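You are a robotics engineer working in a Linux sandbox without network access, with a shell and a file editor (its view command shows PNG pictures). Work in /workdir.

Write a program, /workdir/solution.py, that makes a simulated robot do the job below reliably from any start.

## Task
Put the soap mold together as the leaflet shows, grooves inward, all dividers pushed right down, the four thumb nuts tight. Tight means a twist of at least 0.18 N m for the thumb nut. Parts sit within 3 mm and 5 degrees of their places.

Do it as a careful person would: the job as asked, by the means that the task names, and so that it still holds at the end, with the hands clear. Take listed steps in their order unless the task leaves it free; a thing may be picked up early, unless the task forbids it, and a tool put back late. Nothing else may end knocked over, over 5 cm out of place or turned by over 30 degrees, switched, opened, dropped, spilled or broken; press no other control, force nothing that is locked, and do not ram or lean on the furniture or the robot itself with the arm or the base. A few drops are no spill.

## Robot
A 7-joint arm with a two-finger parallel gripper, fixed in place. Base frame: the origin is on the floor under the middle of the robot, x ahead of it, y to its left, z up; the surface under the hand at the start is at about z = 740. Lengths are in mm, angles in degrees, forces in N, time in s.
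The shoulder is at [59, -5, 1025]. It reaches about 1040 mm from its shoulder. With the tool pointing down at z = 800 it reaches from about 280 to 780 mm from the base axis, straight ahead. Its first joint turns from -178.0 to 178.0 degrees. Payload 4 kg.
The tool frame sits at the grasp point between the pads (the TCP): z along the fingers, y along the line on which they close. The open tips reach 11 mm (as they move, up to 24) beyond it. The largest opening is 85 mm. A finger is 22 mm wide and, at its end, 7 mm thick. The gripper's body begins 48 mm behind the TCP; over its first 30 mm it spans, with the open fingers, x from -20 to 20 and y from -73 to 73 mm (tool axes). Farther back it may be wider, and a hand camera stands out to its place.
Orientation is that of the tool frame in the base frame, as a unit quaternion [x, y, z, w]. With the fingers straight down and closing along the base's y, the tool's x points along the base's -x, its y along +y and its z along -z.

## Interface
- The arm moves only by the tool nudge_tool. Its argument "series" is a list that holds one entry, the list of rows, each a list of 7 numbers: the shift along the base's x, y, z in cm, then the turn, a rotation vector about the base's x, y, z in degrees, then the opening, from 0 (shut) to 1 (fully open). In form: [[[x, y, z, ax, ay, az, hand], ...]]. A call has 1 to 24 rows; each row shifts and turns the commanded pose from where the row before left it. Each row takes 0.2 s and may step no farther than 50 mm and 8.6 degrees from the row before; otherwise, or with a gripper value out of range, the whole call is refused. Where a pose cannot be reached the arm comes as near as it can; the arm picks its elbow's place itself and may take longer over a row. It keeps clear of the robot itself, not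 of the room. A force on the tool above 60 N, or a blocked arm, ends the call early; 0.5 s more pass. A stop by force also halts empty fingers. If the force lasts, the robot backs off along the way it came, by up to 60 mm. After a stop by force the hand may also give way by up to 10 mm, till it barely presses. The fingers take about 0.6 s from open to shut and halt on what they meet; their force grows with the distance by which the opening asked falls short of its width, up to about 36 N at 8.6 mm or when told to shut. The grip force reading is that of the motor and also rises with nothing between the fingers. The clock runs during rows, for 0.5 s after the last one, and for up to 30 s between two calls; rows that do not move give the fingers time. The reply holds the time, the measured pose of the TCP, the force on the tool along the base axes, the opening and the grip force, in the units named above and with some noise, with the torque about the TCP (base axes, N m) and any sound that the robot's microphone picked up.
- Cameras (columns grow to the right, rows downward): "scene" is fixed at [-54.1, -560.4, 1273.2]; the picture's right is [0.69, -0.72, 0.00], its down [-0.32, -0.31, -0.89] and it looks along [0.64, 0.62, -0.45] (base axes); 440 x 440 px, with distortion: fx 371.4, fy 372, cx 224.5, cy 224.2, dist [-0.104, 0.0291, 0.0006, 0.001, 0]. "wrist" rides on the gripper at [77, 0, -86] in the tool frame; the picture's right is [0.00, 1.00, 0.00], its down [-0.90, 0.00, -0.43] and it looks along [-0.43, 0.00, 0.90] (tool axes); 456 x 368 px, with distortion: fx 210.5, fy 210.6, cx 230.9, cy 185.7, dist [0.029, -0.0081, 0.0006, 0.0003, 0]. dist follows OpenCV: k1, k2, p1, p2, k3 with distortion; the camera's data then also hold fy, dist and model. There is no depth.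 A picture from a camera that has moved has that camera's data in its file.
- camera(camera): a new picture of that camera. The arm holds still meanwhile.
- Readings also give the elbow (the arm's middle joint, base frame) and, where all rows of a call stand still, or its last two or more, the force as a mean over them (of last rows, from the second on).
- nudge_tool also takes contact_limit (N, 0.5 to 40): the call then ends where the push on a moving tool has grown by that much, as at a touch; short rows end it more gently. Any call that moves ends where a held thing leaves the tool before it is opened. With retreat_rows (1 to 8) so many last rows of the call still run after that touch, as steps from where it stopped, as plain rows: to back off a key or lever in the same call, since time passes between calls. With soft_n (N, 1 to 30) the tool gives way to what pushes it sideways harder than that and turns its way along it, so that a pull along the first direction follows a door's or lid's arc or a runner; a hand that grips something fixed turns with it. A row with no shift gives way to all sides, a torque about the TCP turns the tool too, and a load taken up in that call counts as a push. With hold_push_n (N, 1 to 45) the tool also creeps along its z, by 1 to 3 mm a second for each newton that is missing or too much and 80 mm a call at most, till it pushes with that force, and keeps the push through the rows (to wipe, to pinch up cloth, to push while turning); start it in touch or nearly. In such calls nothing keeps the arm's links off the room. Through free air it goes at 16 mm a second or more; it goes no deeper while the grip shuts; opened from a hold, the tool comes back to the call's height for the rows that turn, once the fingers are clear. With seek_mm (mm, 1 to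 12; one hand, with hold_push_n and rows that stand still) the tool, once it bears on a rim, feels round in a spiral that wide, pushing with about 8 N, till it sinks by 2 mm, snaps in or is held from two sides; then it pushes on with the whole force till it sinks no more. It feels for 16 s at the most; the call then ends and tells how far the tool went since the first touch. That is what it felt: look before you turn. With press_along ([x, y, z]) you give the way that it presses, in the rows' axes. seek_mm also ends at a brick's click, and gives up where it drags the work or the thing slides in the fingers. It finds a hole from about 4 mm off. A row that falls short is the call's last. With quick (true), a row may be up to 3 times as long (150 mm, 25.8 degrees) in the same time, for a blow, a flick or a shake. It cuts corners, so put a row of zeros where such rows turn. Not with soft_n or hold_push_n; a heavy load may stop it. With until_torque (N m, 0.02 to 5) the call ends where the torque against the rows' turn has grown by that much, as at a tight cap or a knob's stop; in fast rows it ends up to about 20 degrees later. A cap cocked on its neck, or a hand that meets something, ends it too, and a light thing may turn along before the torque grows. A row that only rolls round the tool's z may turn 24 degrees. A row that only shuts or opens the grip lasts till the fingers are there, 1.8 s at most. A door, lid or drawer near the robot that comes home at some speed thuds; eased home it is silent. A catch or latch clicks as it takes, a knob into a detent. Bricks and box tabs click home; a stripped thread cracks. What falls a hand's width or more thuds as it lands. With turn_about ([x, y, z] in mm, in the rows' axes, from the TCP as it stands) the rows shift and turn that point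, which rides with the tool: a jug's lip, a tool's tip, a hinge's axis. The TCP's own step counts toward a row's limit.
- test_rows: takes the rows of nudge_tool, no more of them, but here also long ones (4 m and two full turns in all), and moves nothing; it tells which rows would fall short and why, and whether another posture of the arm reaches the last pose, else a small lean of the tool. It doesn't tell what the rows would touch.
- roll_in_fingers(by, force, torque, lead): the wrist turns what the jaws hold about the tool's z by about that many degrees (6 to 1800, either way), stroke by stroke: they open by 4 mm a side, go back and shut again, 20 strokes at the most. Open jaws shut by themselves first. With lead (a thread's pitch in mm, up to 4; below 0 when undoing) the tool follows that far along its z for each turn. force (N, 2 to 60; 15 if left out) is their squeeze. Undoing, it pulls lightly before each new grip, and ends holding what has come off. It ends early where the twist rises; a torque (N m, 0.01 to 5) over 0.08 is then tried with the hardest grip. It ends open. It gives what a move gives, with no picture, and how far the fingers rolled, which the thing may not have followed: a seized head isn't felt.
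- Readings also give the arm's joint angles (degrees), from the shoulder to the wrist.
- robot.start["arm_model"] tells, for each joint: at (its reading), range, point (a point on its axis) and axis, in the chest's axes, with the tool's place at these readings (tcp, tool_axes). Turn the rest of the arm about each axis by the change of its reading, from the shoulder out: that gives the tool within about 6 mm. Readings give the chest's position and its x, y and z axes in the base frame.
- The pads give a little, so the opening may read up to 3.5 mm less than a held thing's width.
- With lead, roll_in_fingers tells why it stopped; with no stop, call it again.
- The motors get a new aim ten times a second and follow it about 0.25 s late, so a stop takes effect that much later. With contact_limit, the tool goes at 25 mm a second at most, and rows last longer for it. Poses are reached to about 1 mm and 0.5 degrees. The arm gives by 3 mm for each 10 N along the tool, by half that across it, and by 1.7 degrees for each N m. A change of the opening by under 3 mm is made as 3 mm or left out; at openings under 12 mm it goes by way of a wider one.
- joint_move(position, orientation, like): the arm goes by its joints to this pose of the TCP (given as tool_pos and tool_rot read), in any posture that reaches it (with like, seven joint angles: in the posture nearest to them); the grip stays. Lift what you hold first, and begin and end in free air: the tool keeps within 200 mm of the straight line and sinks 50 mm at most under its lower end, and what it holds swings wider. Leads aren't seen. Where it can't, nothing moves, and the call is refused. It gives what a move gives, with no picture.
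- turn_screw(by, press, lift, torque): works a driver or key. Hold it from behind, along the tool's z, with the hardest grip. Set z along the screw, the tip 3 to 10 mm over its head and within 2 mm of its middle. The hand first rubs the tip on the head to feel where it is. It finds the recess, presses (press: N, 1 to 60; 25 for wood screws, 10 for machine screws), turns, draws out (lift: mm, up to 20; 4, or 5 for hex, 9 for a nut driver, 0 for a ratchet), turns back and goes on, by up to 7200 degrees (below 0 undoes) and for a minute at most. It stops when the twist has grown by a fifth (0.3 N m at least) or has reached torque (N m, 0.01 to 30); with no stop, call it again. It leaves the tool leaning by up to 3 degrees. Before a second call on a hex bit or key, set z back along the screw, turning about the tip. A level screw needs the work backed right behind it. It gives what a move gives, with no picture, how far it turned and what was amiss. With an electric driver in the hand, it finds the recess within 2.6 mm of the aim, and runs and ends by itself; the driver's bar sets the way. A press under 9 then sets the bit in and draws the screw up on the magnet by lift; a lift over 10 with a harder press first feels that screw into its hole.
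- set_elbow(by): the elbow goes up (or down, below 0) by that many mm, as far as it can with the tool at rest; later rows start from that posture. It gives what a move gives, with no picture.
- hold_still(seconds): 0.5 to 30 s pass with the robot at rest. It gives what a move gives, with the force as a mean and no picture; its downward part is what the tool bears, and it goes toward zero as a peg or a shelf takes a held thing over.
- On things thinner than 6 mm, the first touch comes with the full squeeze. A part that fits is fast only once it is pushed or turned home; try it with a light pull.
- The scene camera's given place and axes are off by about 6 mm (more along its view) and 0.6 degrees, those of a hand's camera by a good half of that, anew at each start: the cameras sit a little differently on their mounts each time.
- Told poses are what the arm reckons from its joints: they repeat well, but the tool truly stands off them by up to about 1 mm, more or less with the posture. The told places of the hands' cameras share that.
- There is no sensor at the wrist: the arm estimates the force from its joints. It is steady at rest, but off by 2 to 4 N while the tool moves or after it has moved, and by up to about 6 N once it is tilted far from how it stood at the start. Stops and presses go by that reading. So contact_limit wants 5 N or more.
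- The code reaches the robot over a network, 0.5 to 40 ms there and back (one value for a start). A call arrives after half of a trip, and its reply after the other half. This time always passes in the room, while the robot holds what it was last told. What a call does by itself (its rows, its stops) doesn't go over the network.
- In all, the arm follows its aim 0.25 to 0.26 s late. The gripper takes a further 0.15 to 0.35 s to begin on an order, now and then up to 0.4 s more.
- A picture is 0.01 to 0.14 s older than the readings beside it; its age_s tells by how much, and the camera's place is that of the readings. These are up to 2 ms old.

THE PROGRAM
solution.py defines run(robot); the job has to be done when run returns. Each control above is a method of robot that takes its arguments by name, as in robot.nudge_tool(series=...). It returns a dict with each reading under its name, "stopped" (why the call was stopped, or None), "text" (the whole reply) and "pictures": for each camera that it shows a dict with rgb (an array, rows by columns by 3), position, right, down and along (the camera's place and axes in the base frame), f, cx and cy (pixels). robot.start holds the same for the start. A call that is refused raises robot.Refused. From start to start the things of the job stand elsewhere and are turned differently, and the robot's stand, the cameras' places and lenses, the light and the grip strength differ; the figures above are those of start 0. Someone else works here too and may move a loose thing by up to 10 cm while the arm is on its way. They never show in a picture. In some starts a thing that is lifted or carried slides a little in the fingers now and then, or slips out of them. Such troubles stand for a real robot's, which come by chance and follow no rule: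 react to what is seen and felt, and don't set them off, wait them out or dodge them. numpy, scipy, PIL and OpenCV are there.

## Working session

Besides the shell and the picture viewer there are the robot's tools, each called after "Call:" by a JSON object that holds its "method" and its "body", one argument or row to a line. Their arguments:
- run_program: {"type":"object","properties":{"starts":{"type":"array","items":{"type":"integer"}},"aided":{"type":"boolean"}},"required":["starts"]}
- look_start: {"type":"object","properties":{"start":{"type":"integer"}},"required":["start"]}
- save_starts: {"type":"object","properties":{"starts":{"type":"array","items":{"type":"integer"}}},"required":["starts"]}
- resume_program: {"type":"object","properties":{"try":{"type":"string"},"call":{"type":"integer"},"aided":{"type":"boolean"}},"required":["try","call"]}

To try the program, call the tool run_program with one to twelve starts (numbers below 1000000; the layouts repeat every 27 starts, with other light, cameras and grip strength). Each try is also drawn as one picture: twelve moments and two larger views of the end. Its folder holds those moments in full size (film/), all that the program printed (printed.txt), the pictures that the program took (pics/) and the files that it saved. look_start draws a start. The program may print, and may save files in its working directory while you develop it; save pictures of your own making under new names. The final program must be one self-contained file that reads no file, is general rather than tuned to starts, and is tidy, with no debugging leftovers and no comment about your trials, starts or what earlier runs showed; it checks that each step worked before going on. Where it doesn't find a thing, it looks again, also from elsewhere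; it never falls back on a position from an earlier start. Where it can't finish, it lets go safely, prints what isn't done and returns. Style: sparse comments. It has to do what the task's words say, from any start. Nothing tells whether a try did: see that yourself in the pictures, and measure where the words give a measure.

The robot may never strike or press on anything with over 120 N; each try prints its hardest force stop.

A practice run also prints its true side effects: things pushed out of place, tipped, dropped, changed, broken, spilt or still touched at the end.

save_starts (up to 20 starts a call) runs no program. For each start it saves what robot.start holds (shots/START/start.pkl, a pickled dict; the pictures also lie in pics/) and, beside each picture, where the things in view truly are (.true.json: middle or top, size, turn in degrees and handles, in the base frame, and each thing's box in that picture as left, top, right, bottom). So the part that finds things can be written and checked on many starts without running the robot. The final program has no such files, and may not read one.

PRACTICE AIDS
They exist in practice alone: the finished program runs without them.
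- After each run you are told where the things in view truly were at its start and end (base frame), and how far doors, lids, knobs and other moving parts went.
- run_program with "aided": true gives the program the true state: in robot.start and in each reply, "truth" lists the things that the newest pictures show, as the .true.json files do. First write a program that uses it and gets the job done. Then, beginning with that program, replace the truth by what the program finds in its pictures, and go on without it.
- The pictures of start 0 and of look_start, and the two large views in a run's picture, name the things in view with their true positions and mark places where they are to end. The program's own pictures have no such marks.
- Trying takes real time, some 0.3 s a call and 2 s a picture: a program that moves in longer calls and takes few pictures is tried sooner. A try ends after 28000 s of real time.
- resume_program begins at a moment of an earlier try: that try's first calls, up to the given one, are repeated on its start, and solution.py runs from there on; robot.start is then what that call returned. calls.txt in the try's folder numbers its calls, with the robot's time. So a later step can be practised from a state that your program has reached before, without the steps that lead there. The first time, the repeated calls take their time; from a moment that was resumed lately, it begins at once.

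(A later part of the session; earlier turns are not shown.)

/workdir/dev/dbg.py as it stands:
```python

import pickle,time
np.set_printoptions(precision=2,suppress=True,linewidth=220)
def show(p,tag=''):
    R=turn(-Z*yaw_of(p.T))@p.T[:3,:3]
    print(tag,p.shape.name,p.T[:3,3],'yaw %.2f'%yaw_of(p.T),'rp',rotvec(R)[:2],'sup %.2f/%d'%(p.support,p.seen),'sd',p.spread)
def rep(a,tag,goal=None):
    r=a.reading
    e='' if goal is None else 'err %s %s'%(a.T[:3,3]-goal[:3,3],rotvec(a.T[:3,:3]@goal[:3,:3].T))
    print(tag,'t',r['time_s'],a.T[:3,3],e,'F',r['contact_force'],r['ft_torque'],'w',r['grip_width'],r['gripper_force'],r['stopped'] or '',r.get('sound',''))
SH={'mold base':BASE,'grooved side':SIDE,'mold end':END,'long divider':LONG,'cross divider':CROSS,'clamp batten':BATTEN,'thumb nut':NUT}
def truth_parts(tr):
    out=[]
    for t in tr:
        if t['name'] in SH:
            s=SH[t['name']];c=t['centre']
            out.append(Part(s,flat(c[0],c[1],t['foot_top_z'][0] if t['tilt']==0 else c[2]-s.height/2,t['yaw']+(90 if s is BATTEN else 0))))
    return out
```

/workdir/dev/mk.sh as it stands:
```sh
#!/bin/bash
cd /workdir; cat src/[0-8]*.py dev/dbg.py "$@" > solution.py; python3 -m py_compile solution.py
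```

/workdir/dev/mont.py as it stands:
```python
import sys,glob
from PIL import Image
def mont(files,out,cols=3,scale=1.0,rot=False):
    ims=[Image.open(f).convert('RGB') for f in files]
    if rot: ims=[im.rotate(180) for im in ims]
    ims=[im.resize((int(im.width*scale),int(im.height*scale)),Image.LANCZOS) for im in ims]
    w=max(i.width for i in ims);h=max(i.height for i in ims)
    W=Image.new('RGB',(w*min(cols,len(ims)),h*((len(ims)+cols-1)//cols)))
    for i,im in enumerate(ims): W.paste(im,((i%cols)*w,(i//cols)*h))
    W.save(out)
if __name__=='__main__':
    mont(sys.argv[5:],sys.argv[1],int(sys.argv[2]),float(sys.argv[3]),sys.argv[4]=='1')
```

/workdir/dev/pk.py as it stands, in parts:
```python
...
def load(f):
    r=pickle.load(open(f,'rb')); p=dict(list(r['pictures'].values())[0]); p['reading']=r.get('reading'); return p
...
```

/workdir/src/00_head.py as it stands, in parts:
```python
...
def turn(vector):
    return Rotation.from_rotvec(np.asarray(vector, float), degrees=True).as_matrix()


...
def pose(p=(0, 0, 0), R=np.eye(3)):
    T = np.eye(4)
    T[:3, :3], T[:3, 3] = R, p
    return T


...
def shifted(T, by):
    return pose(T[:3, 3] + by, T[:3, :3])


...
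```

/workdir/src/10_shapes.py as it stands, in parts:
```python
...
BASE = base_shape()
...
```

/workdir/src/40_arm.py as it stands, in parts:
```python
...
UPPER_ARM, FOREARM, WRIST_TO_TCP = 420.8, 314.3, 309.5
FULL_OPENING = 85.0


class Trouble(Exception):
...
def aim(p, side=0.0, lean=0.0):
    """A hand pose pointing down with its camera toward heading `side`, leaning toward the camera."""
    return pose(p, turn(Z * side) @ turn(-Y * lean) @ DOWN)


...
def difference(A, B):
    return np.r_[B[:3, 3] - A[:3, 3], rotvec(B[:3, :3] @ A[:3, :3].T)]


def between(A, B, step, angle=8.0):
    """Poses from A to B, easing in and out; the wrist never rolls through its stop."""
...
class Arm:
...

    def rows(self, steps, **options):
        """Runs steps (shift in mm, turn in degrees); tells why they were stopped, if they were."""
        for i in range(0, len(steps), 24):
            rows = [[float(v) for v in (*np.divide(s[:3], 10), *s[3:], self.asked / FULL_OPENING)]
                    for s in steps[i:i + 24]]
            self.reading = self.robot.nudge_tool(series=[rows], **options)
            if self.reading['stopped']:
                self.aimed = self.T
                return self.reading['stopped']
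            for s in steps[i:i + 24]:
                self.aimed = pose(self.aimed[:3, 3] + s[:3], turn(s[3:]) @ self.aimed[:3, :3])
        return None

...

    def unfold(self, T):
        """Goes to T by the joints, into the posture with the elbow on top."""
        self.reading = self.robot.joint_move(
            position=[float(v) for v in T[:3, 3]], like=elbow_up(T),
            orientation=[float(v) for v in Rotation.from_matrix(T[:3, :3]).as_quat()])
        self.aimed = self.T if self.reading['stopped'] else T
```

View /workdir/runs/009_start22/film.png

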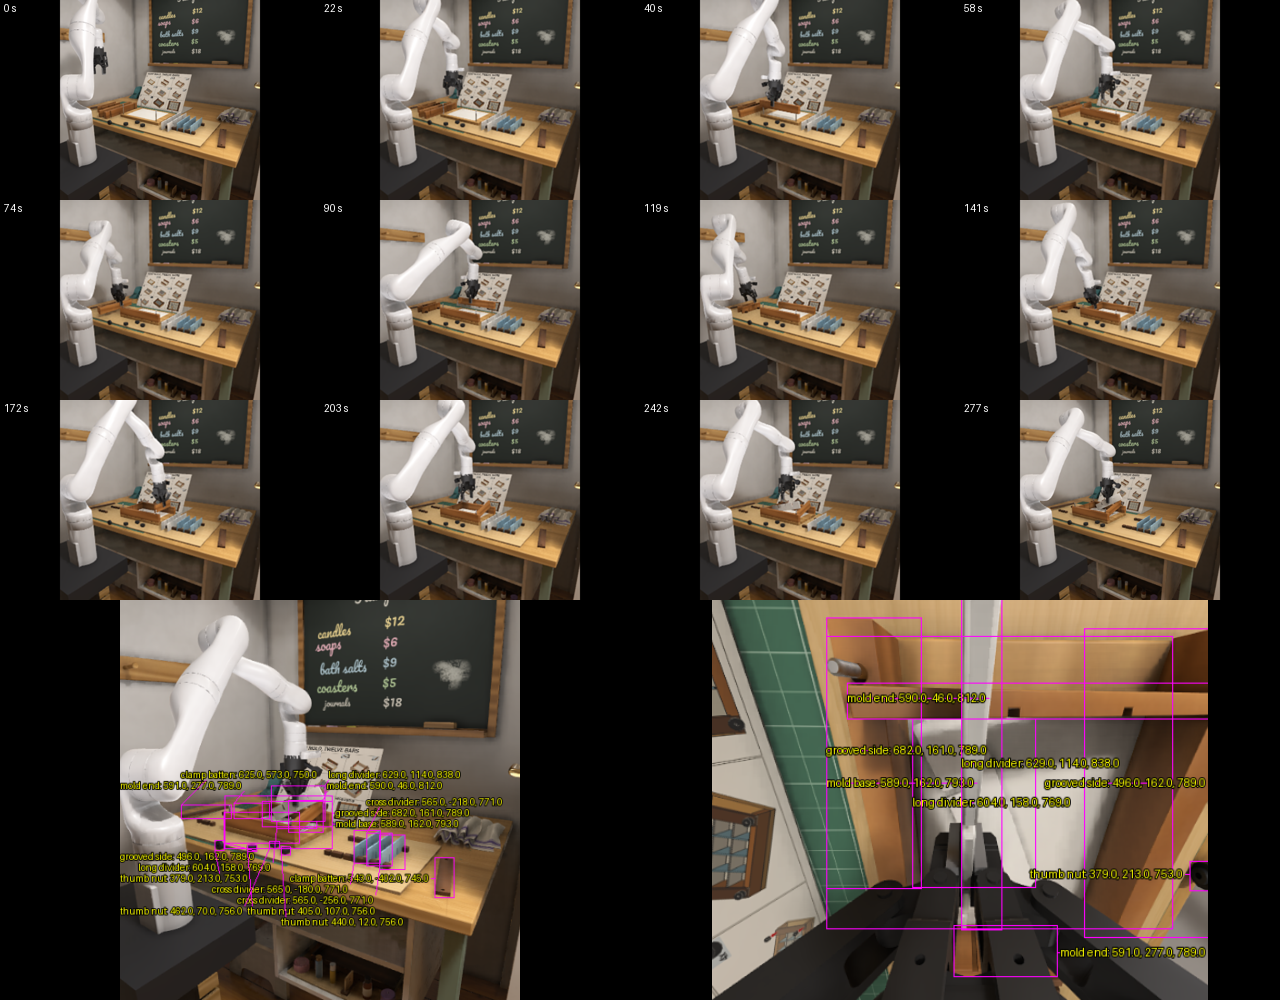

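```bash
cd /workdir && ls runs/009_start22/pics/*.png | tr '\n' ' ' | sed 's#runs/009_start22/pics/##g'; tail -60 runs/009_start22/calls.txt | cut -c1-200
```

```text
000_scene.png 000_wrist.png 003_wrist.png 005_wrist.png 008_wrist.png 010_wrist.png 013_wrist.png 015_wrist.png 017_wrist.png 022_wrist.png 026_wrist.png 040_wrist.png 046_wrist.png 049_wrist.png 053_wrist.png 055_wrist.png 058_wrist.png 062_wrist.png 066_wrist.png 069_wrist.png 071_wrist.png 073_wrist.png 075_wrist.png 091_wrist.png 097_wrist.png 099_wrist.png 103_wrist.png 105_wrist.png 108_wrist.png 112_wrist.png 116_wrist.png 118_wrist.png 120_wrist.png 122_wrist.png 124_wrist.png 139_wrist.png 144_wrist.png 147_wrist.png 150_wrist.png 153_wrist.png 155_wrist.png 159_wrist.png 163_wrist.png 165_wrist.png 167_wrist.png 169_wrist.png 171_wrist.png 184_wrist.png 190_wrist.png 192_wrist.png 196_wrist.png 198_wrist.png 200_wrist.png 204_wrist.png 208_wrist.png 210_wrist.png 212_wrist.png 214_wrist.png 216_wrist.png 229_wrist.png 234_wrist.png 237_wrist.png 240_wrist.png 242_wrist.png 244_wrist.png 249_wrist.png 252_wrist.png 254_wrist.png 256_wrist.png 258_wrist.png 260_wrist.png 269_wrist.png 177 212.8 s nudge_tool
178 216.8 s nudge_tool
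179 216.8 s camera
180 217.7 s nudge_tool
181 217.7 s camera
182 218.5 s nudge_tool
183 218.6 s camera
184 219.4 s nudge_tool
185 219.5 s camera
186 220.3 s nudge_tool
187 220.3 s camera
188 221.2 s nudge_tool
189 222.3 s nudge_tool
190 223.2 s nudge_tool
191 224.1 s nudge_tool
192 225.1 s nudge_tool
193 226.4 s nudge_tool
194 227.7 s nudge_tool
195 229.1 s nudge_tool
196 229.8 s nudge_tool
197 230.5 s nudge_tool
198 231.3 s nudge_tool
199 231.3 s camera
200 232.1 s nudge_tool
201 233.6 s nudge_tool
202 234.7 s nudge_tool
203 238.3 s nudge_tool
204 238.3 s camera
205 241.8 s nudge_tool
206 241.9 s camera
207 247.2 s nudge_tool
208 248.1 s nudge_tool
209 248.2 s camera
210 252.3 s nudge_tool
211 252.4 s camera
212 253.1 s nudge_tool
213 253.2 s camera
214 255.0 s nudge_tool
215 256.3 s nudge_tool
216 257.4 s nudge_tool
217 257.5 s camera
218 258.6 s nudge_tool
219 262.5 s nudge_tool
220 262.5 s camera
221 263.4 s nudge_tool
222 263.4 s camera
223 264.3 s nudge_tool
224 264.4 s camera
225 265.2 s nudge_tool
226 265.3 s camera
227 266.1 s nudge_tool
228 266.2 s camera
229 267.2 s nudge_tool
230 268.2 s nudge_tool
231 269.1 s nudge_tool
232 270.0 s nudge_tool
233 272.4 s nudge_tool
234 274.7 s nudge_tool
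235 277.0 s nudge_tool
236 277.1 s camera
```

```bash
cd /workdir && P=runs/009_start22/pics; python3 dev/mont.py v/a.png 3 1.2 0 $P/171_wrist.png $P/184_wrist.png $P/190_wrist.png $P/234_wrist.png $P/240_wrist.png $P/252_wrist.png
```

```text
(no output)
```

View /workdir/v/a.png

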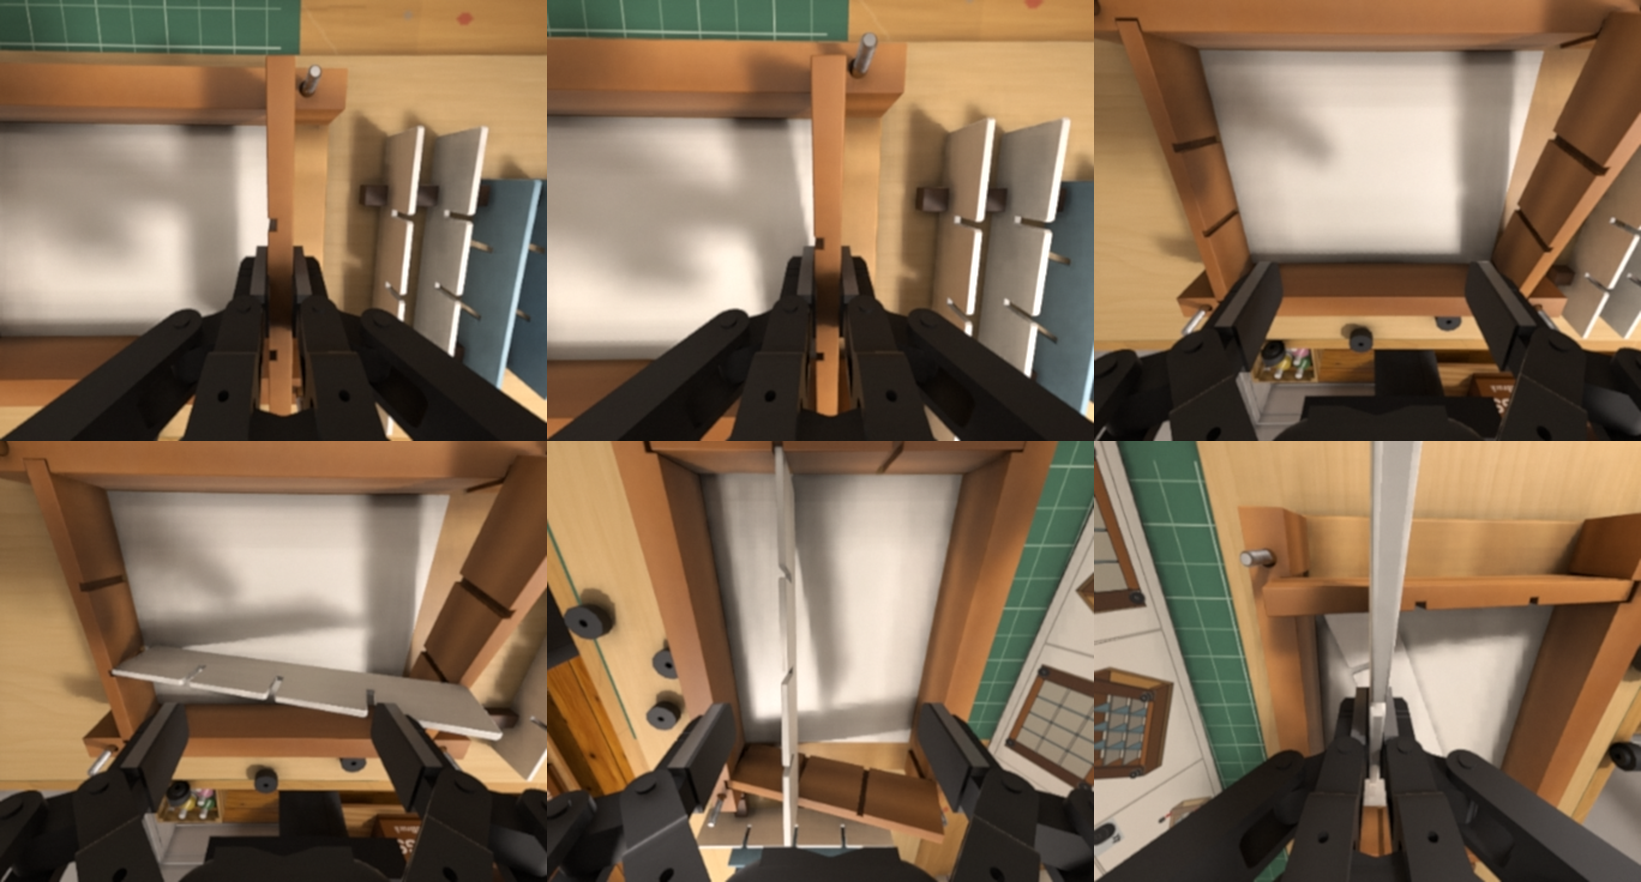

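```bash
cd /workdir && ls shots/3 shots/3/pics; python3 dev/mont.py v/a.png 5 0.8 0 $(for i in 0 1 2 3 4 5 7 8 10 12 14 15 20 21 24; do ls shots/$i/pics/*wrist.png; done); python3 -c "
import json,glob
f=glob.glob('shots/0/pics/*scene*.true.json')[0]
d=json.load(open(f))
for t in (d if isinstance(d,list) else d['things']): print(t)
" | cut -c1-330
```

```text
shots/3:
pics
start.pkl

shots/3/pics:
000_scene.json
000_scene.png
000_scene.true.json
000_wrist.json
000_wrist.png
000_wrist.true.json
{'name': 'mold base', 'centre': [652.0, 142.0, 793.0], 'size': [300.0, 204.0, 88.0], 'yaw': -89.0, 'tilt': 0, 'foot_top_z': [749.0, 837.0], 'box': [164, 187, 282, 265]}
{'name': 'grooved side', 'centre': [614.0, 342.0, 771.0], 'size': [300.0, 20.0, 45.0], 'yaw': -179.0, 'tilt': 0, 'foot_top_z': [749.0, 794.0], 'box': [129, 192, 205, 234]}
{'name': 'mold end', 'centre': [613.0, 452.0, 771.0], 'size': [173.0, 10.0, 45.0], 'yaw': -179.0, 'tilt': 0, 'foot_top_z': [749.0, 794.0], 'box': [127, 189, 171, 211]}
{'name': 'long divider', 'centre': [619.0, -58.0, 771.0], 'size': [226.0, 4.0, 45.0], 'yaw': 1.0, 'tilt': 0, 'foot_top_z': [749.0, 794.0], 'box': [238, 232, 293, 280]}
{'name': 'clamp batten', 'centre': [678.0, 588.0, 753.0], 'size': [34.0, 204.0, 10.0], 'yaw': -77.0, 'tilt': 12, 'foot_top_z': [740.0, 766.0], 'box': [121, 184, 165, 200]}
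{'name': 'grooved side', 'centre': [614.0, 397.0, 771.0], 'size': [300.0, 20.0, 45.0], 'yaw': 1.0, 'tilt': 0, 'foot_top_z': [749.0, 794.0], 'box': [120, 188, 195, 229]}
{'name': 'mold end', 'centre': [612.0, 497.0, 771.0], 'size': [173.0, 10.0, 45.0], 'yaw': 1.0, 'tilt': 0, 'foot_top_z': [749.0, 794.0], 'box': [121, 186, 163, 212]}
{'name': 'long divider', 'centre': [620.0, -96.0, 771.0], 'size': [226.0, 4.0, 45.0], 'yaw': 1.0, 'tilt': 0, 'foot_top_z': [749.0, 794.0], 'box': [250, 237, 304, 287]}
{'name': 'clamp batten', 'centre': [556.0, -312.0, 752.0], 'size': [34.0, 204.0, 10.0], 'yaw': 110.0, 'tilt': 8, 'foot_top_z': [740.0, 764.0], 'box': [323, 284, 357, 356]}
{'name': 'cross divider', 'centre': [620.0, -134.0, 771.0], 'size': [162.0, 4.0, 45.0], 'yaw': 1.0, 'tilt': 0, 'foot_top_z': [749.0, 794.0], 'box': [271, 246, 310, 287]}
{'name': 'cross divider', 'centre': [621.0, -172.0, 771.0], 'size': [162.0, 4.0, 45.0], 'yaw': 1.0, 'tilt': 0, 'foot_top_z': [749.0, 794.0], 'box': [284, 251, 323, 294]}
{'name': 'cross divider', 'centre': [621.0, -210.0, 771.0], 'size': [162.0, 4.0, 45.0], 'yaw': 1.0, 'tilt': 0, 'foot_top_z': [749.0, 794.0], 'box': [298, 257, 336, 300]}
{'name': 'thumb nut', 'centre': [503.0, 223.0, 756.0], 'size': [28.0, 28.0, 15.0], 'yaw': -165.0, 'tilt': 0, 'foot_top_z': [749.0, 764.0], 'box': [161, 235, 171, 243]}
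{'name': 'thumb nut', 'centre': [517.0, 144.0, 756.0], 'size': [28.0, 28.0, 15.0], 'yaw': -14.0, 'tilt': 0, 'foot_top_z': [749.0, 764.0], 'box': [182, 243, 193, 251]}
{'name': 'thumb nut', 'centre': [475.0, 88.0, 756.0], 'size': [28.0, 28.0, 15.0], 'yaw': 73.0, 'tilt': 0, 'foot_top_z': [749.0, 764.0], 'box': [184, 255, 195, 264]}
{'name': 'thumb nut', 'centre': [493.0, 35.0, 756.0], 'size': [28.0, 28.0, 15.0], 'yaw': -89.0, 'tilt': 0, 'foot_top_z': [749.0, 764.0], 'box': [202, 259, 213, 269]}
```

View /workdir/v/a.png

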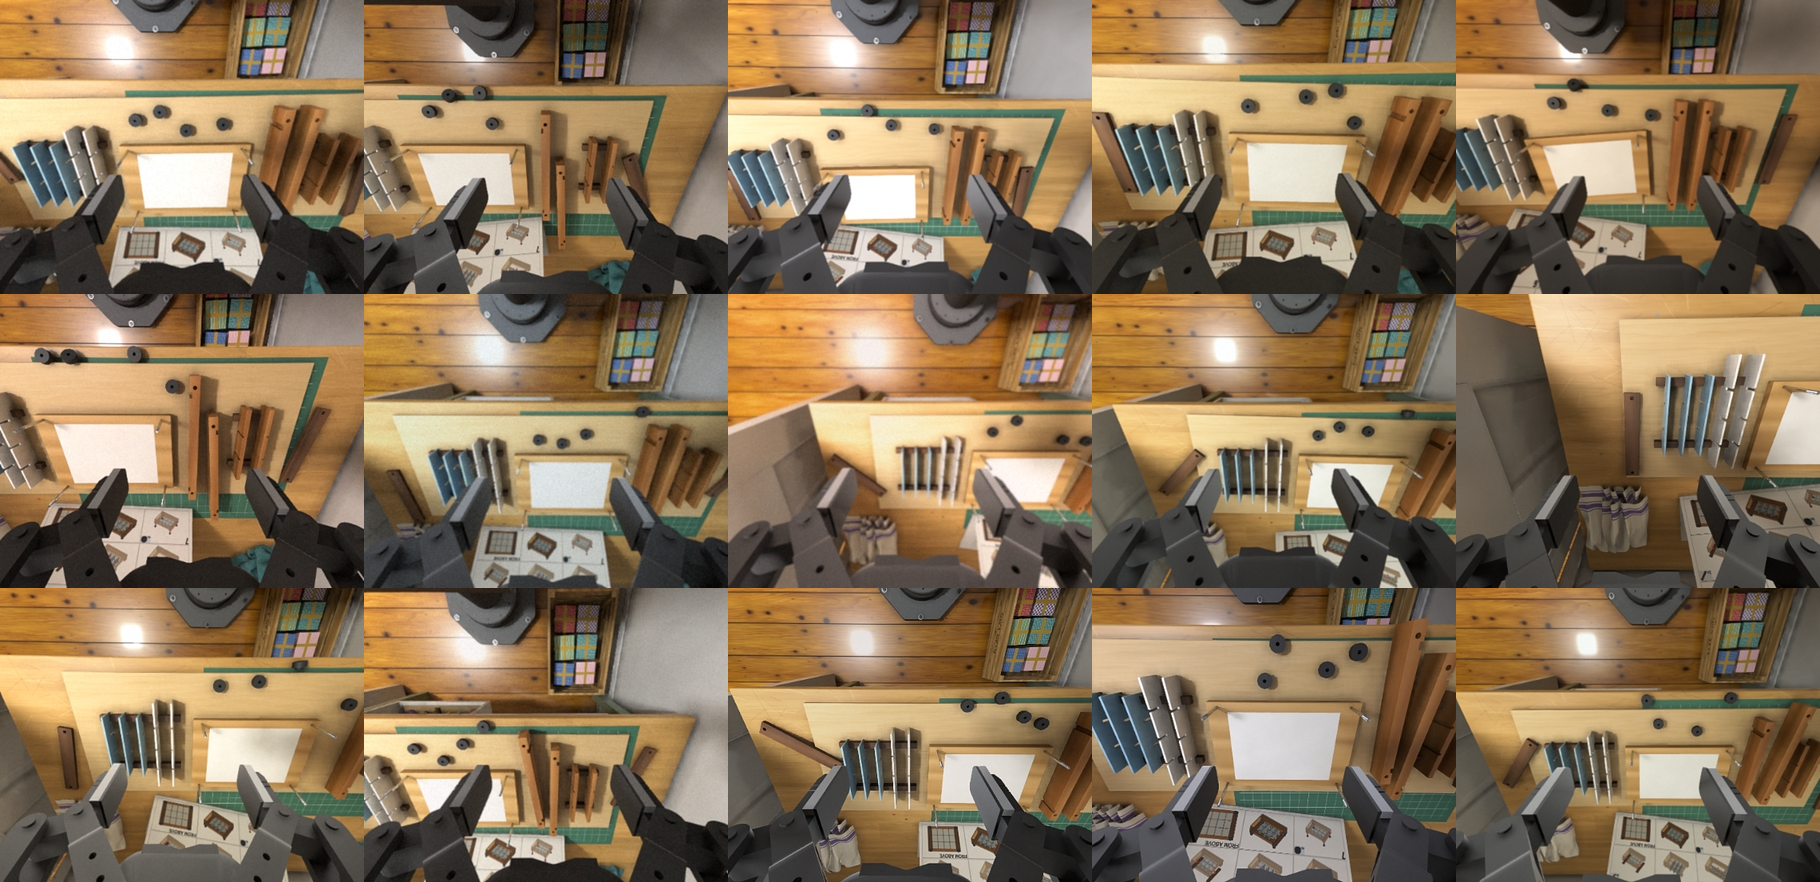

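```bash
cd /workdir && python3 - <<'E'
import re
s=open('src/40_arm.py').read()
i=s.index("    def rows(self");j=s.index("    def unfold")
s=s[:i]+'''    def follow(self, path, **options):
        """Runs through these poses, one a row; tells why the arm was stopped, if it was."""
        for i in range(0, len(path), 24):
            rows = []
            for T in path[i:i + 24]:
                row = np.round(difference(self.aimed, T) / ROW_UNITS, 2)
                self.aimed = pose(self.aimed[:3, 3] + 10 * row[:3], turn(row[3:]) @ self.aimed[:3, :3])
                rows.append([float(v) for v in (*row, self.asked / FULL_OPENING)])
            self.reading = self.robot.nudge_tool(series=[rows], **options)
            if self.reading['stopped']:
                self.aimed = self.T
                return self.reading['stopped']
        return None

    def move(self, *goals, step=45.0, **options):
        path = [self.aimed]
        for goal in goals:
            path += between(path[-1], goal, step)
        return self.follow(path[1:], **options)

    def slide(self, by, step=45.0, **options):
        return self.move(shifted(self.aimed, by), step=step, **options)

    def grip(self, opening):
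        self.asked = float(np.clip(opening, 0, FULL_OPENING))
        self.follow([self.aimed])

'''+s[j:]
s=s.replace("FULL_OPENING = 85.0\n","FULL_OPENING = 85.0\nROW_UNITS = np.array([10, 10, 10, 1, 1, 1])\n")
open('src/40_arm.py','w').write(s)
E
cat > dev/e6.py <<'E'
def run(robot):
    a=Arm(robot);TR={}
    def shot(tag):
        r=robot.camera(camera='wrist')
        pickle.dump(dict(pic=r['pictures']['wrist'],truth=r['truth'],opening=a.opening),open('d_%s.pkl'%tag,'wb'));return r['truth']
    def at(az,r,z,lean): return aim(turn(Z*az)@(r*X)+[0,0,z],az,lean)
    first=True
    for k,v in enumerate([(-28,600,980,32),(-32,450,1000,20),(-8,450,1000,20),(16,450,1000,20),(40,450,1000,20),(38,620,980,35)]):
        if first: a.unfold(at(*v));first=False
        else: a.move(at(*v))
        rep(a,'s',at(*v));tr=shot('s%d'%k)
    base=[p for p in truth_parts(robot.start['truth']) if p.shape is BASE][0];b=base.T[:3,3]*[1,1,0]
    for k,(p,sd) in enumerate([([-40,0,890],100),([-80,0,900],0),([-40,0,890],-100)]):
        a.move(aim(b+p,sd));rep(a,'c',aim(b+p,sd));shot('c%d'%k)
E
dev/mk.sh dev/e6.py
```

```text
(no output)
```

Call:
{"method": "run_program", "body": {
  "starts": [0,1,2,3,4,5,6,7,8,9,10,11],
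  "aided": true
}}

```text
start 0: the program ran to its end; ended at 29 s after 18 calls; force stops 0; side effects: none; picture: runs/010_start0/film.png
truly, at the start (base frame, mm): mold base middle [652.0, 142.0, 793.0], turned -89.0 degrees; grooved side middle [614.0, 342.0, 771.0], turned -179.0 degrees; mold end middle [613.0, 452.0, 771.0], turned -179.0 degrees; long divider middle [619.0, -58.0, 771.0], turned 1.0 degrees; clamp batten middle [678.0, 588.0, 753.0], turned -77.0 degrees; grooved side middle [614.0, 397.0, 771.0], turned 1.0 degrees; mold end middle [612.0, 497.0, 771.0], turned 1.0 degrees; long divider middle [620.0, -96.0, 771.0], turned 1.0 degrees; clamp batten middle [556.0, -312.0, 752.0], turned 110.0 degrees; cross divider middle [620.0, -134.0, 771.0], turned 1.0 degrees; cross divider middle [621.0, -172.0, 771.0], turned 1.0 degrees; cross divider middle [621.0, -210.0, 771.0], turned 1.0 degrees; thumb nut middle [503.0, 223.0, 756.0], turned -165.0 degrees; thumb nut middle [517.0, 144.0, 756.0], turned -14.0 degrees; thumb nut middle [475.0, 88.0, 756.0], turned 73.0 degrees; thumb nut middle [493.0, 35.0, 756.0], turned -89.0 degrees
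truly, at the end (base frame, mm): mold base middle [652.0, 142.0, 793.0], turned -89.0 degrees; grooved side middle [614.0, 342.0, 771.0], turned -179.0 degrees; mold end middle [613.0, 452.0, 771.0], turned -179.0 degrees; long divider middle [619.0, -58.0, 771.0], turned 1.0 degrees; clamp batten middle [678.0, 588.0, 753.0], turned -77.0 degrees; grooved side middle [614.0, 397.0, 771.0], turned 1.0 degrees; mold end middle [612.0, 497.0, 771.0], turned 1.0 degrees; long divider middle [620.0, -96.0, 771.0], turned 1.0 degrees; clamp batten middle [556.0, -312.0, 752.0], turned 110.0 degrees; cross divider middle [620.0, -134.0, 771.0], turned 1.0 degrees; cross divider middle [621.0, -172.0, 771.0], turned 1.0 degrees; cross divider middle [621.0, -210.0, 771.0], turned 1.0 degrees; thumb nut middle [503.0, 223.0, 756.0], turned -165.0 degrees; thumb nut middle [517.0, 144.0, 756.0], turned -14.0 degrees; thumb nut middle [475.0, 88.0, 756.0], turned 73.0 degrees; thumb nut middle [493.0, 35.0, 756.0], turned -89.0 degrees
s t 7.5 [ 529.6 -281.7  979.9] err [-0.17 -0.02 -0.1 ] [ 0.05  0.16 -0.17] F [-0.3, 1.9, -0.5] [-0.11, -0.1, -0.06] w 85.1 0.0  
s t 9.2 [ 380.8 -238.4 1000.8] err [-0.82  0.06  0.8 ] [-0.16 -0.21 -0.2 ] F [1.6, -0.6, -1.0] [0.13, 0.18, -0.05] w 85.1 0.1  
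s t 11.7 [ 445.7  -63.4 1000.1] err [ 0.08 -0.77  0.1 ] [ 0.06  0.01 -0.26] F [-1.4, -0.9, -0.8] [0.08, -0.22, -0.01] w 85.1 0.0  
s t 13.6 [ 432.   123.6 1000.2] err [-0.57 -0.44  0.2 ] [-0.13 -0.03 -0.03] F [-0.8, 0.1, -0.2] [0.06, -0.07, 0.03] w 85.1 0.2  
s t 15.3 [344.  289.5 999.6] err [-0.72  0.25 -0.4 ] [0.   0.13 0.16] F [0.1, -2.9, -0.2] [0.42, -0.01, 0.1] w 85.1 0.0  
s t 17.0 [488.4 381.2 979.8] err [-0.17 -0.51 -0.2 ] [0.01 0.17 0.2 ] F [-1.1, -0.9, 0.3] [0.17, 0.12, 0.06] w 85.1 0.0  
c t 21.1 [612.2 142.1 890.7] err [0.2 0.1 0.7] [ 0.16  0.01 -0.34] F [-2.4, -0.1, -1.3] [-0.08, -0.39, 0.02] w 85.1 0.1  
c t 25.2 [572.1 142.1 900. ] err [0.1 0.1 0. ] [ 0.11 -0.11  0.11] F [1.0, -0.8, -0.8] [0.18, 0.03, 0.05] w 85.1 0.1  
c t 28.6 [612.1 141.8 889.5] err [ 0.1 -0.2 -0.5] [ 0.16 -0.01 -0.23] F [-2.9, -0.1, -0.3] [0.14, -0.36, -0.03] w 85.1 0.1

start 1: the program ran to its end; ended at 28 s after 18 calls; force stops 0; side effects: none; picture: runs/010_start1/film.png
truly, at the start (base frame, mm): mold base middle [550.0, 96.0, 793.0], turned -90.0 degrees; grooved side middle [515.0, 296.0, 771.0], turned -180.0 degrees; mold end middle [515.0, 406.0, 771.0], turned -180.0 degrees; long divider middle [515.0, -104.0, 771.0], turned 0.0 degrees; clamp batten middle [570.0, 547.0, 753.0], turned -64.0 degrees; grooved side middle [635.0, 338.0, 771.0], turned 3.0 degrees; mold end middle [515.0, 451.0, 771.0], turned 0.0 degrees; long divider middle [515.0, -142.0, 771.0], turned 0.0 degrees; clamp batten middle [462.0, -298.0, 754.0], turned -88.0 degrees; cross divider middle [515.0, -180.0, 771.0], turned 0.0 degrees; cross divider middle [515.0, -218.0, 771.0], turned 0.0 degrees; cross divider middle [515.0, -256.0, 771.0], turned 0.0 degrees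; thumb nut middle [395.0, 173.0, 756.0], turned 84.0 degrees; thumb nut middle [328.0, 154.0, 747.0], turned 157.0 degrees; thumb nut middle [336.0, 88.0, 751.0], turned 168.0 degrees; thumb nut middle [368.0, 39.0, 756.0], turned -115.0 degrees
truly, at the end (base frame, mm): mold base middle [550.0, 96.0, 793.0], turned -90.0 degrees; grooved side middle [515.0, 296.0, 771.0], turned -180.0 degrees; mold end middle [515.0, 406.0, 771.0], turned -180.0 degrees; long divider middle [515.0, -104.0, 771.0], turned 0.0 degrees; grooved side middle [635.0, 338.0, 771.0], turned 3.0 degrees; mold end middle [515.0, 451.0, 771.0], turned 0.0 degrees; long divider middle [515.0, -142.0, 771.0], turned 0.0 degrees; clamp batten middle [462.0, -298.0, 754.0], turned -88.0 degrees; cross divider middle [515.0, -180.0, 771.0], turned 0.0 degrees; cross divider middle [515.0, -218.0, 771.0], turned 0.0 degrees; cross divider middle [515.0, -256.0, 771.0], turned 0.0 degrees; thumb nut middle [395.0, 173.0, 756.0], turned 84.0 degrees; thumb nut middle [328.0, 154.0, 747.0], turned 157.0 degrees; thumb nut middle [336.0, 88.0, 751.0], turned 168.0 degrees; thumb nut middle [368.0, 39.0, 756.0], turned -115.0 degrees; mold board middle [515.0, 96.0, 751.0], turned -90.0 degrees
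truly, parts that move: stock room door turns from 0 (shut) to 100 (open) degrees: 92 at the start, 92 to 92 on the way, 92 at the end
s t 7.0 [ 529.8 -281.5  980. ] err [0.03 0.18 0.  ] [ 0.13  0.03 -0.13] F [0.3, 0.6, 1.1] [-0.14, 0.12, 0.06] w 85.1 0.1  
s t 8.7 [ 381.3 -238.3  999.9] err [-0.32  0.16 -0.1 ] [ 0.04 -0.27 -0.05] F [2.8, 1.3, 0.5] [-0.13, 0.27, -0.12] w 85.1 0.0  
s t 11.1 [ 445.8  -62.7 1000.2] err [ 0.18 -0.07  0.2 ] [-0.06  0.14 -0.17] F [0.2, 0.8, -0.8] [-0.21, -0.11, 0.05] w 85.1 0.2  
s t 12.8 [432.6 123.9 999.7] err [ 0.03 -0.14 -0.3 ] [-0.37  0.05 -0.06] F [1.6, 0.9, -1.6] [-0.13, -0.06, 0.09] w 85.1 0.0  
s t 15.3 [344.7 288.8 999.8] err [-0.02 -0.45 -0.2 ] [-0.25 -0.06 -0.15] F [0.4, 0.1, -0.2] [0.05, -0.05, -0.03] w 85.1 0.1  
s t 16.8 [489.6 382.1 979.9] err [ 1.03  0.39 -0.1 ] [ 0.13  0.48 -0.09] F [0.8, -0.8, -2.6] [0.1, -0.14, 0.04] w 85.1 0.0  
c t 20.9 [509.8  96.3 889.6] err [-0.2  0.3 -0.4] [ 0.    0.   -0.18] F [0.4, 0.6, 0.6] [0.08, -0.05, 0.05] w 85.1 0.0  
c t 24.2 [469.6  96.3 900.3] err [-0.4  0.3  0.3] [0.23 0.   0.  ] F [1.7, -0.3, 0.9] [-0.01, 0.23, 0.01] w 85.1 0.1  
c t 27.5 [510.2  97.  890. ] err [0.2 1.  0. ] [ 0.07 -0.09 -0.14] F [-0.2, -0.3, -0.3] [0.11, -0.05, 0.04] w 85.1 0.0

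start 2: the program ran to its end; ended at 27 s after 18 calls; force stops 0; side effects: none; picture: runs/010_start2/film.png
truly, at the start (base frame, mm): mold base middle [696.0, 92.0, 793.0], turned 91.0 degrees; grooved side middle [624.0, 299.0, 771.0], turned 180.0 degrees; mold end middle [625.0, 409.0, 771.0], turned 180.0 degrees; long divider middle [621.0, -101.0, 771.0], turned 0.0 degrees; clamp batten middle [695.0, 522.0, 754.0], turned -84.0 degrees; grooved side middle [624.0, 354.0, 771.0], turned 0.0 degrees; mold end middle [625.0, 454.0, 771.0], turned 0.0 degrees; long divider middle [621.0, -139.0, 771.0], turned 0.0 degrees; clamp batten middle [689.0, -306.0, 754.0], turned -93.0 degrees; cross divider middle [621.0, -177.0, 771.0], turned 0.0 degrees; cross divider middle [621.0, -215.0, 771.0], turned 0.0 degrees; cross divider middle [620.0, -253.0, 771.0], turned 0.0 degrees; thumb nut middle [481.0, 246.0, 756.0], turned -127.0 degrees; thumb nut middle [471.0, 140.0, 756.0], turned -63.0 degrees; thumb nut middle [437.0, 84.0, 747.0], turned 28.0 degrees; thumb nut middle [497.0, -5.0, 756.0], turned -90.0 degrees
truly, at the end (base frame, mm): mold base middle [696.0, 92.0, 793.0], turned 91.0 degrees; grooved side middle [624.0, 299.0, 771.0], turned 180.0 degrees; mold end middle [625.0, 409.0, 771.0], turned 180.0 degrees; long divider middle [621.0, -101.0, 771.0], turned 0.0 degrees; grooved side middle [624.0, 354.0, 771.0], turned 0.0 degrees; mold end middle [625.0, 454.0, 771.0], turned 0.0 degrees; long divider middle [621.0, -139.0, 771.0], turned 0.0 degrees; clamp batten middle [689.0, -306.0, 754.0], turned -93.0 degrees; cross divider middle [621.0, -177.0, 771.0], turned 0.0 degrees; cross divider middle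 [621.0, -215.0, 771.0], turned 0.0 degrees; cross divider middle [620.0, -253.0, 771.0], turned 0.0 degrees; thumb nut middle [481.0, 246.0, 756.0], turned -127.0 degrees; thumb nut middle [471.0, 140.0, 756.0], turned -63.0 degrees; thumb nut middle [437.0, 84.0, 747.0], turned 28.0 degrees; thumb nut middle [497.0, -5.0, 756.0], turned -90.0 degrees; mold board middle [623.0, 99.0, 751.0], turned -90.0 degrees
s t 7.6 [ 529.8 -281.9  979.6] err [ 0.03 -0.22 -0.4 ] [0.04 0.05 0.19] F [0.5, -2.8, 0.5] [0.47, -0.2, 0.43] w 85.2 0.0  
s t 9.3 [ 381.6 -238.1 1000.6] err [-0.02  0.36  0.6 ] [-0.07 -0.1   0.17] F [0.5, -2.2, 1.8] [0.41, 0.02, 0.26] w 85.2 0.0  
s t 11.1 [445.5 -62.  999.7] err [-0.12  0.63 -0.3 ] [-0.01  0.15  0.2 ] F [-0.4, -3.3, 1.2] [0.44, -0.1, 0.37] w 85.2 0.0  
s t 13.1 [ 432.   124.3 1000.1] err [-0.57  0.26  0.1 ] [-0.17 -0.03  0.2 ] F [0.0, -1.6, 1.0] [0.09, 0.02, 0.13] w 85.2 0.2  
s t 15.0 [344.8 289.3 999.9] err [ 0.08  0.05 -0.1 ] [-0.01  0.27 -0.08] F [-1.1, -2.4, 0.4] [0.24, -0.29, 0.16] w 85.2 0.0  
s t 16.6 [488.5 382.3 979.9] err [-0.07  0.59 -0.1 ] [-0.21  0.36 -0.09] F [0.1, -2.1, 1.3] [0.21, -0.09, 0.42] w 85.2 0.1  
c t 19.9 [655.9  91.5 889.6] err [-0.1 -0.5 -0.4] [-0.01  0.16 -0.1 ] F [0.9, 0.1, 1.6] [0.0, 0.12, 0.15] w 85.2 0.1  
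c t 23.3 [616.   91.8 900.2] err [ 0.  -0.2  0.2] [0.23 0.   0.11] F [0.3, -0.8, 0.8] [0.02, -0.26, 0.05] w 85.2 0.0  
c t 26.7 [656.1  91.5 889.7] err [ 0.1 -0.5 -0.3] [0.25 0.06 0.1 ] F [-1.3, -0.9, 2.2] [0.26, -0.27, 0.02] w 85.2 0.1

start 3: the program ran to its end; ended at 26 s after 18 calls; force stops 0; side effects: none; picture: runs/010_start3/film.png
truly, at the start (base frame, mm): mold base middle [655.0, 132.0, 793.0], turned -92.0 degrees; grooved side middle [626.0, 333.0, 771.0], turned 178.0 degrees; mold end middle [629.0, 443.0, 771.0], turned 178.0 degrees; long divider middle [614.0, -67.0, 771.0], turned -2.0 degrees; clamp batten middle [611.0, 621.0, 745.0], turned -90.0 degrees; grooved side middle [628.0, 388.0, 771.0], turned -2.0 degrees; mold end middle [631.0, 488.0, 771.0], turned -2.0 degrees; long divider middle [613.0, -105.0, 771.0], turned -2.0 degrees; clamp batten middle [607.0, -279.0, 754.0], turned -92.0 degrees; cross divider middle [611.0, -143.0, 771.0], turned -2.0 degrees; cross divider middle [610.0, -181.0, 771.0], turned -2.0 degrees; cross divider middle [609.0, -219.0, 771.0], turned -2.0 degrees; thumb nut middle [528.0, 254.0, 756.0], turned -175.0 degrees; thumb nut middle [463.0, 205.0, 756.0], turned 62.0 degrees; thumb nut middle [474.0, 147.0, 756.0], turned -97.0 degrees; thumb nut middle [492.0, 32.0, 756.0], turned -92.0 degrees
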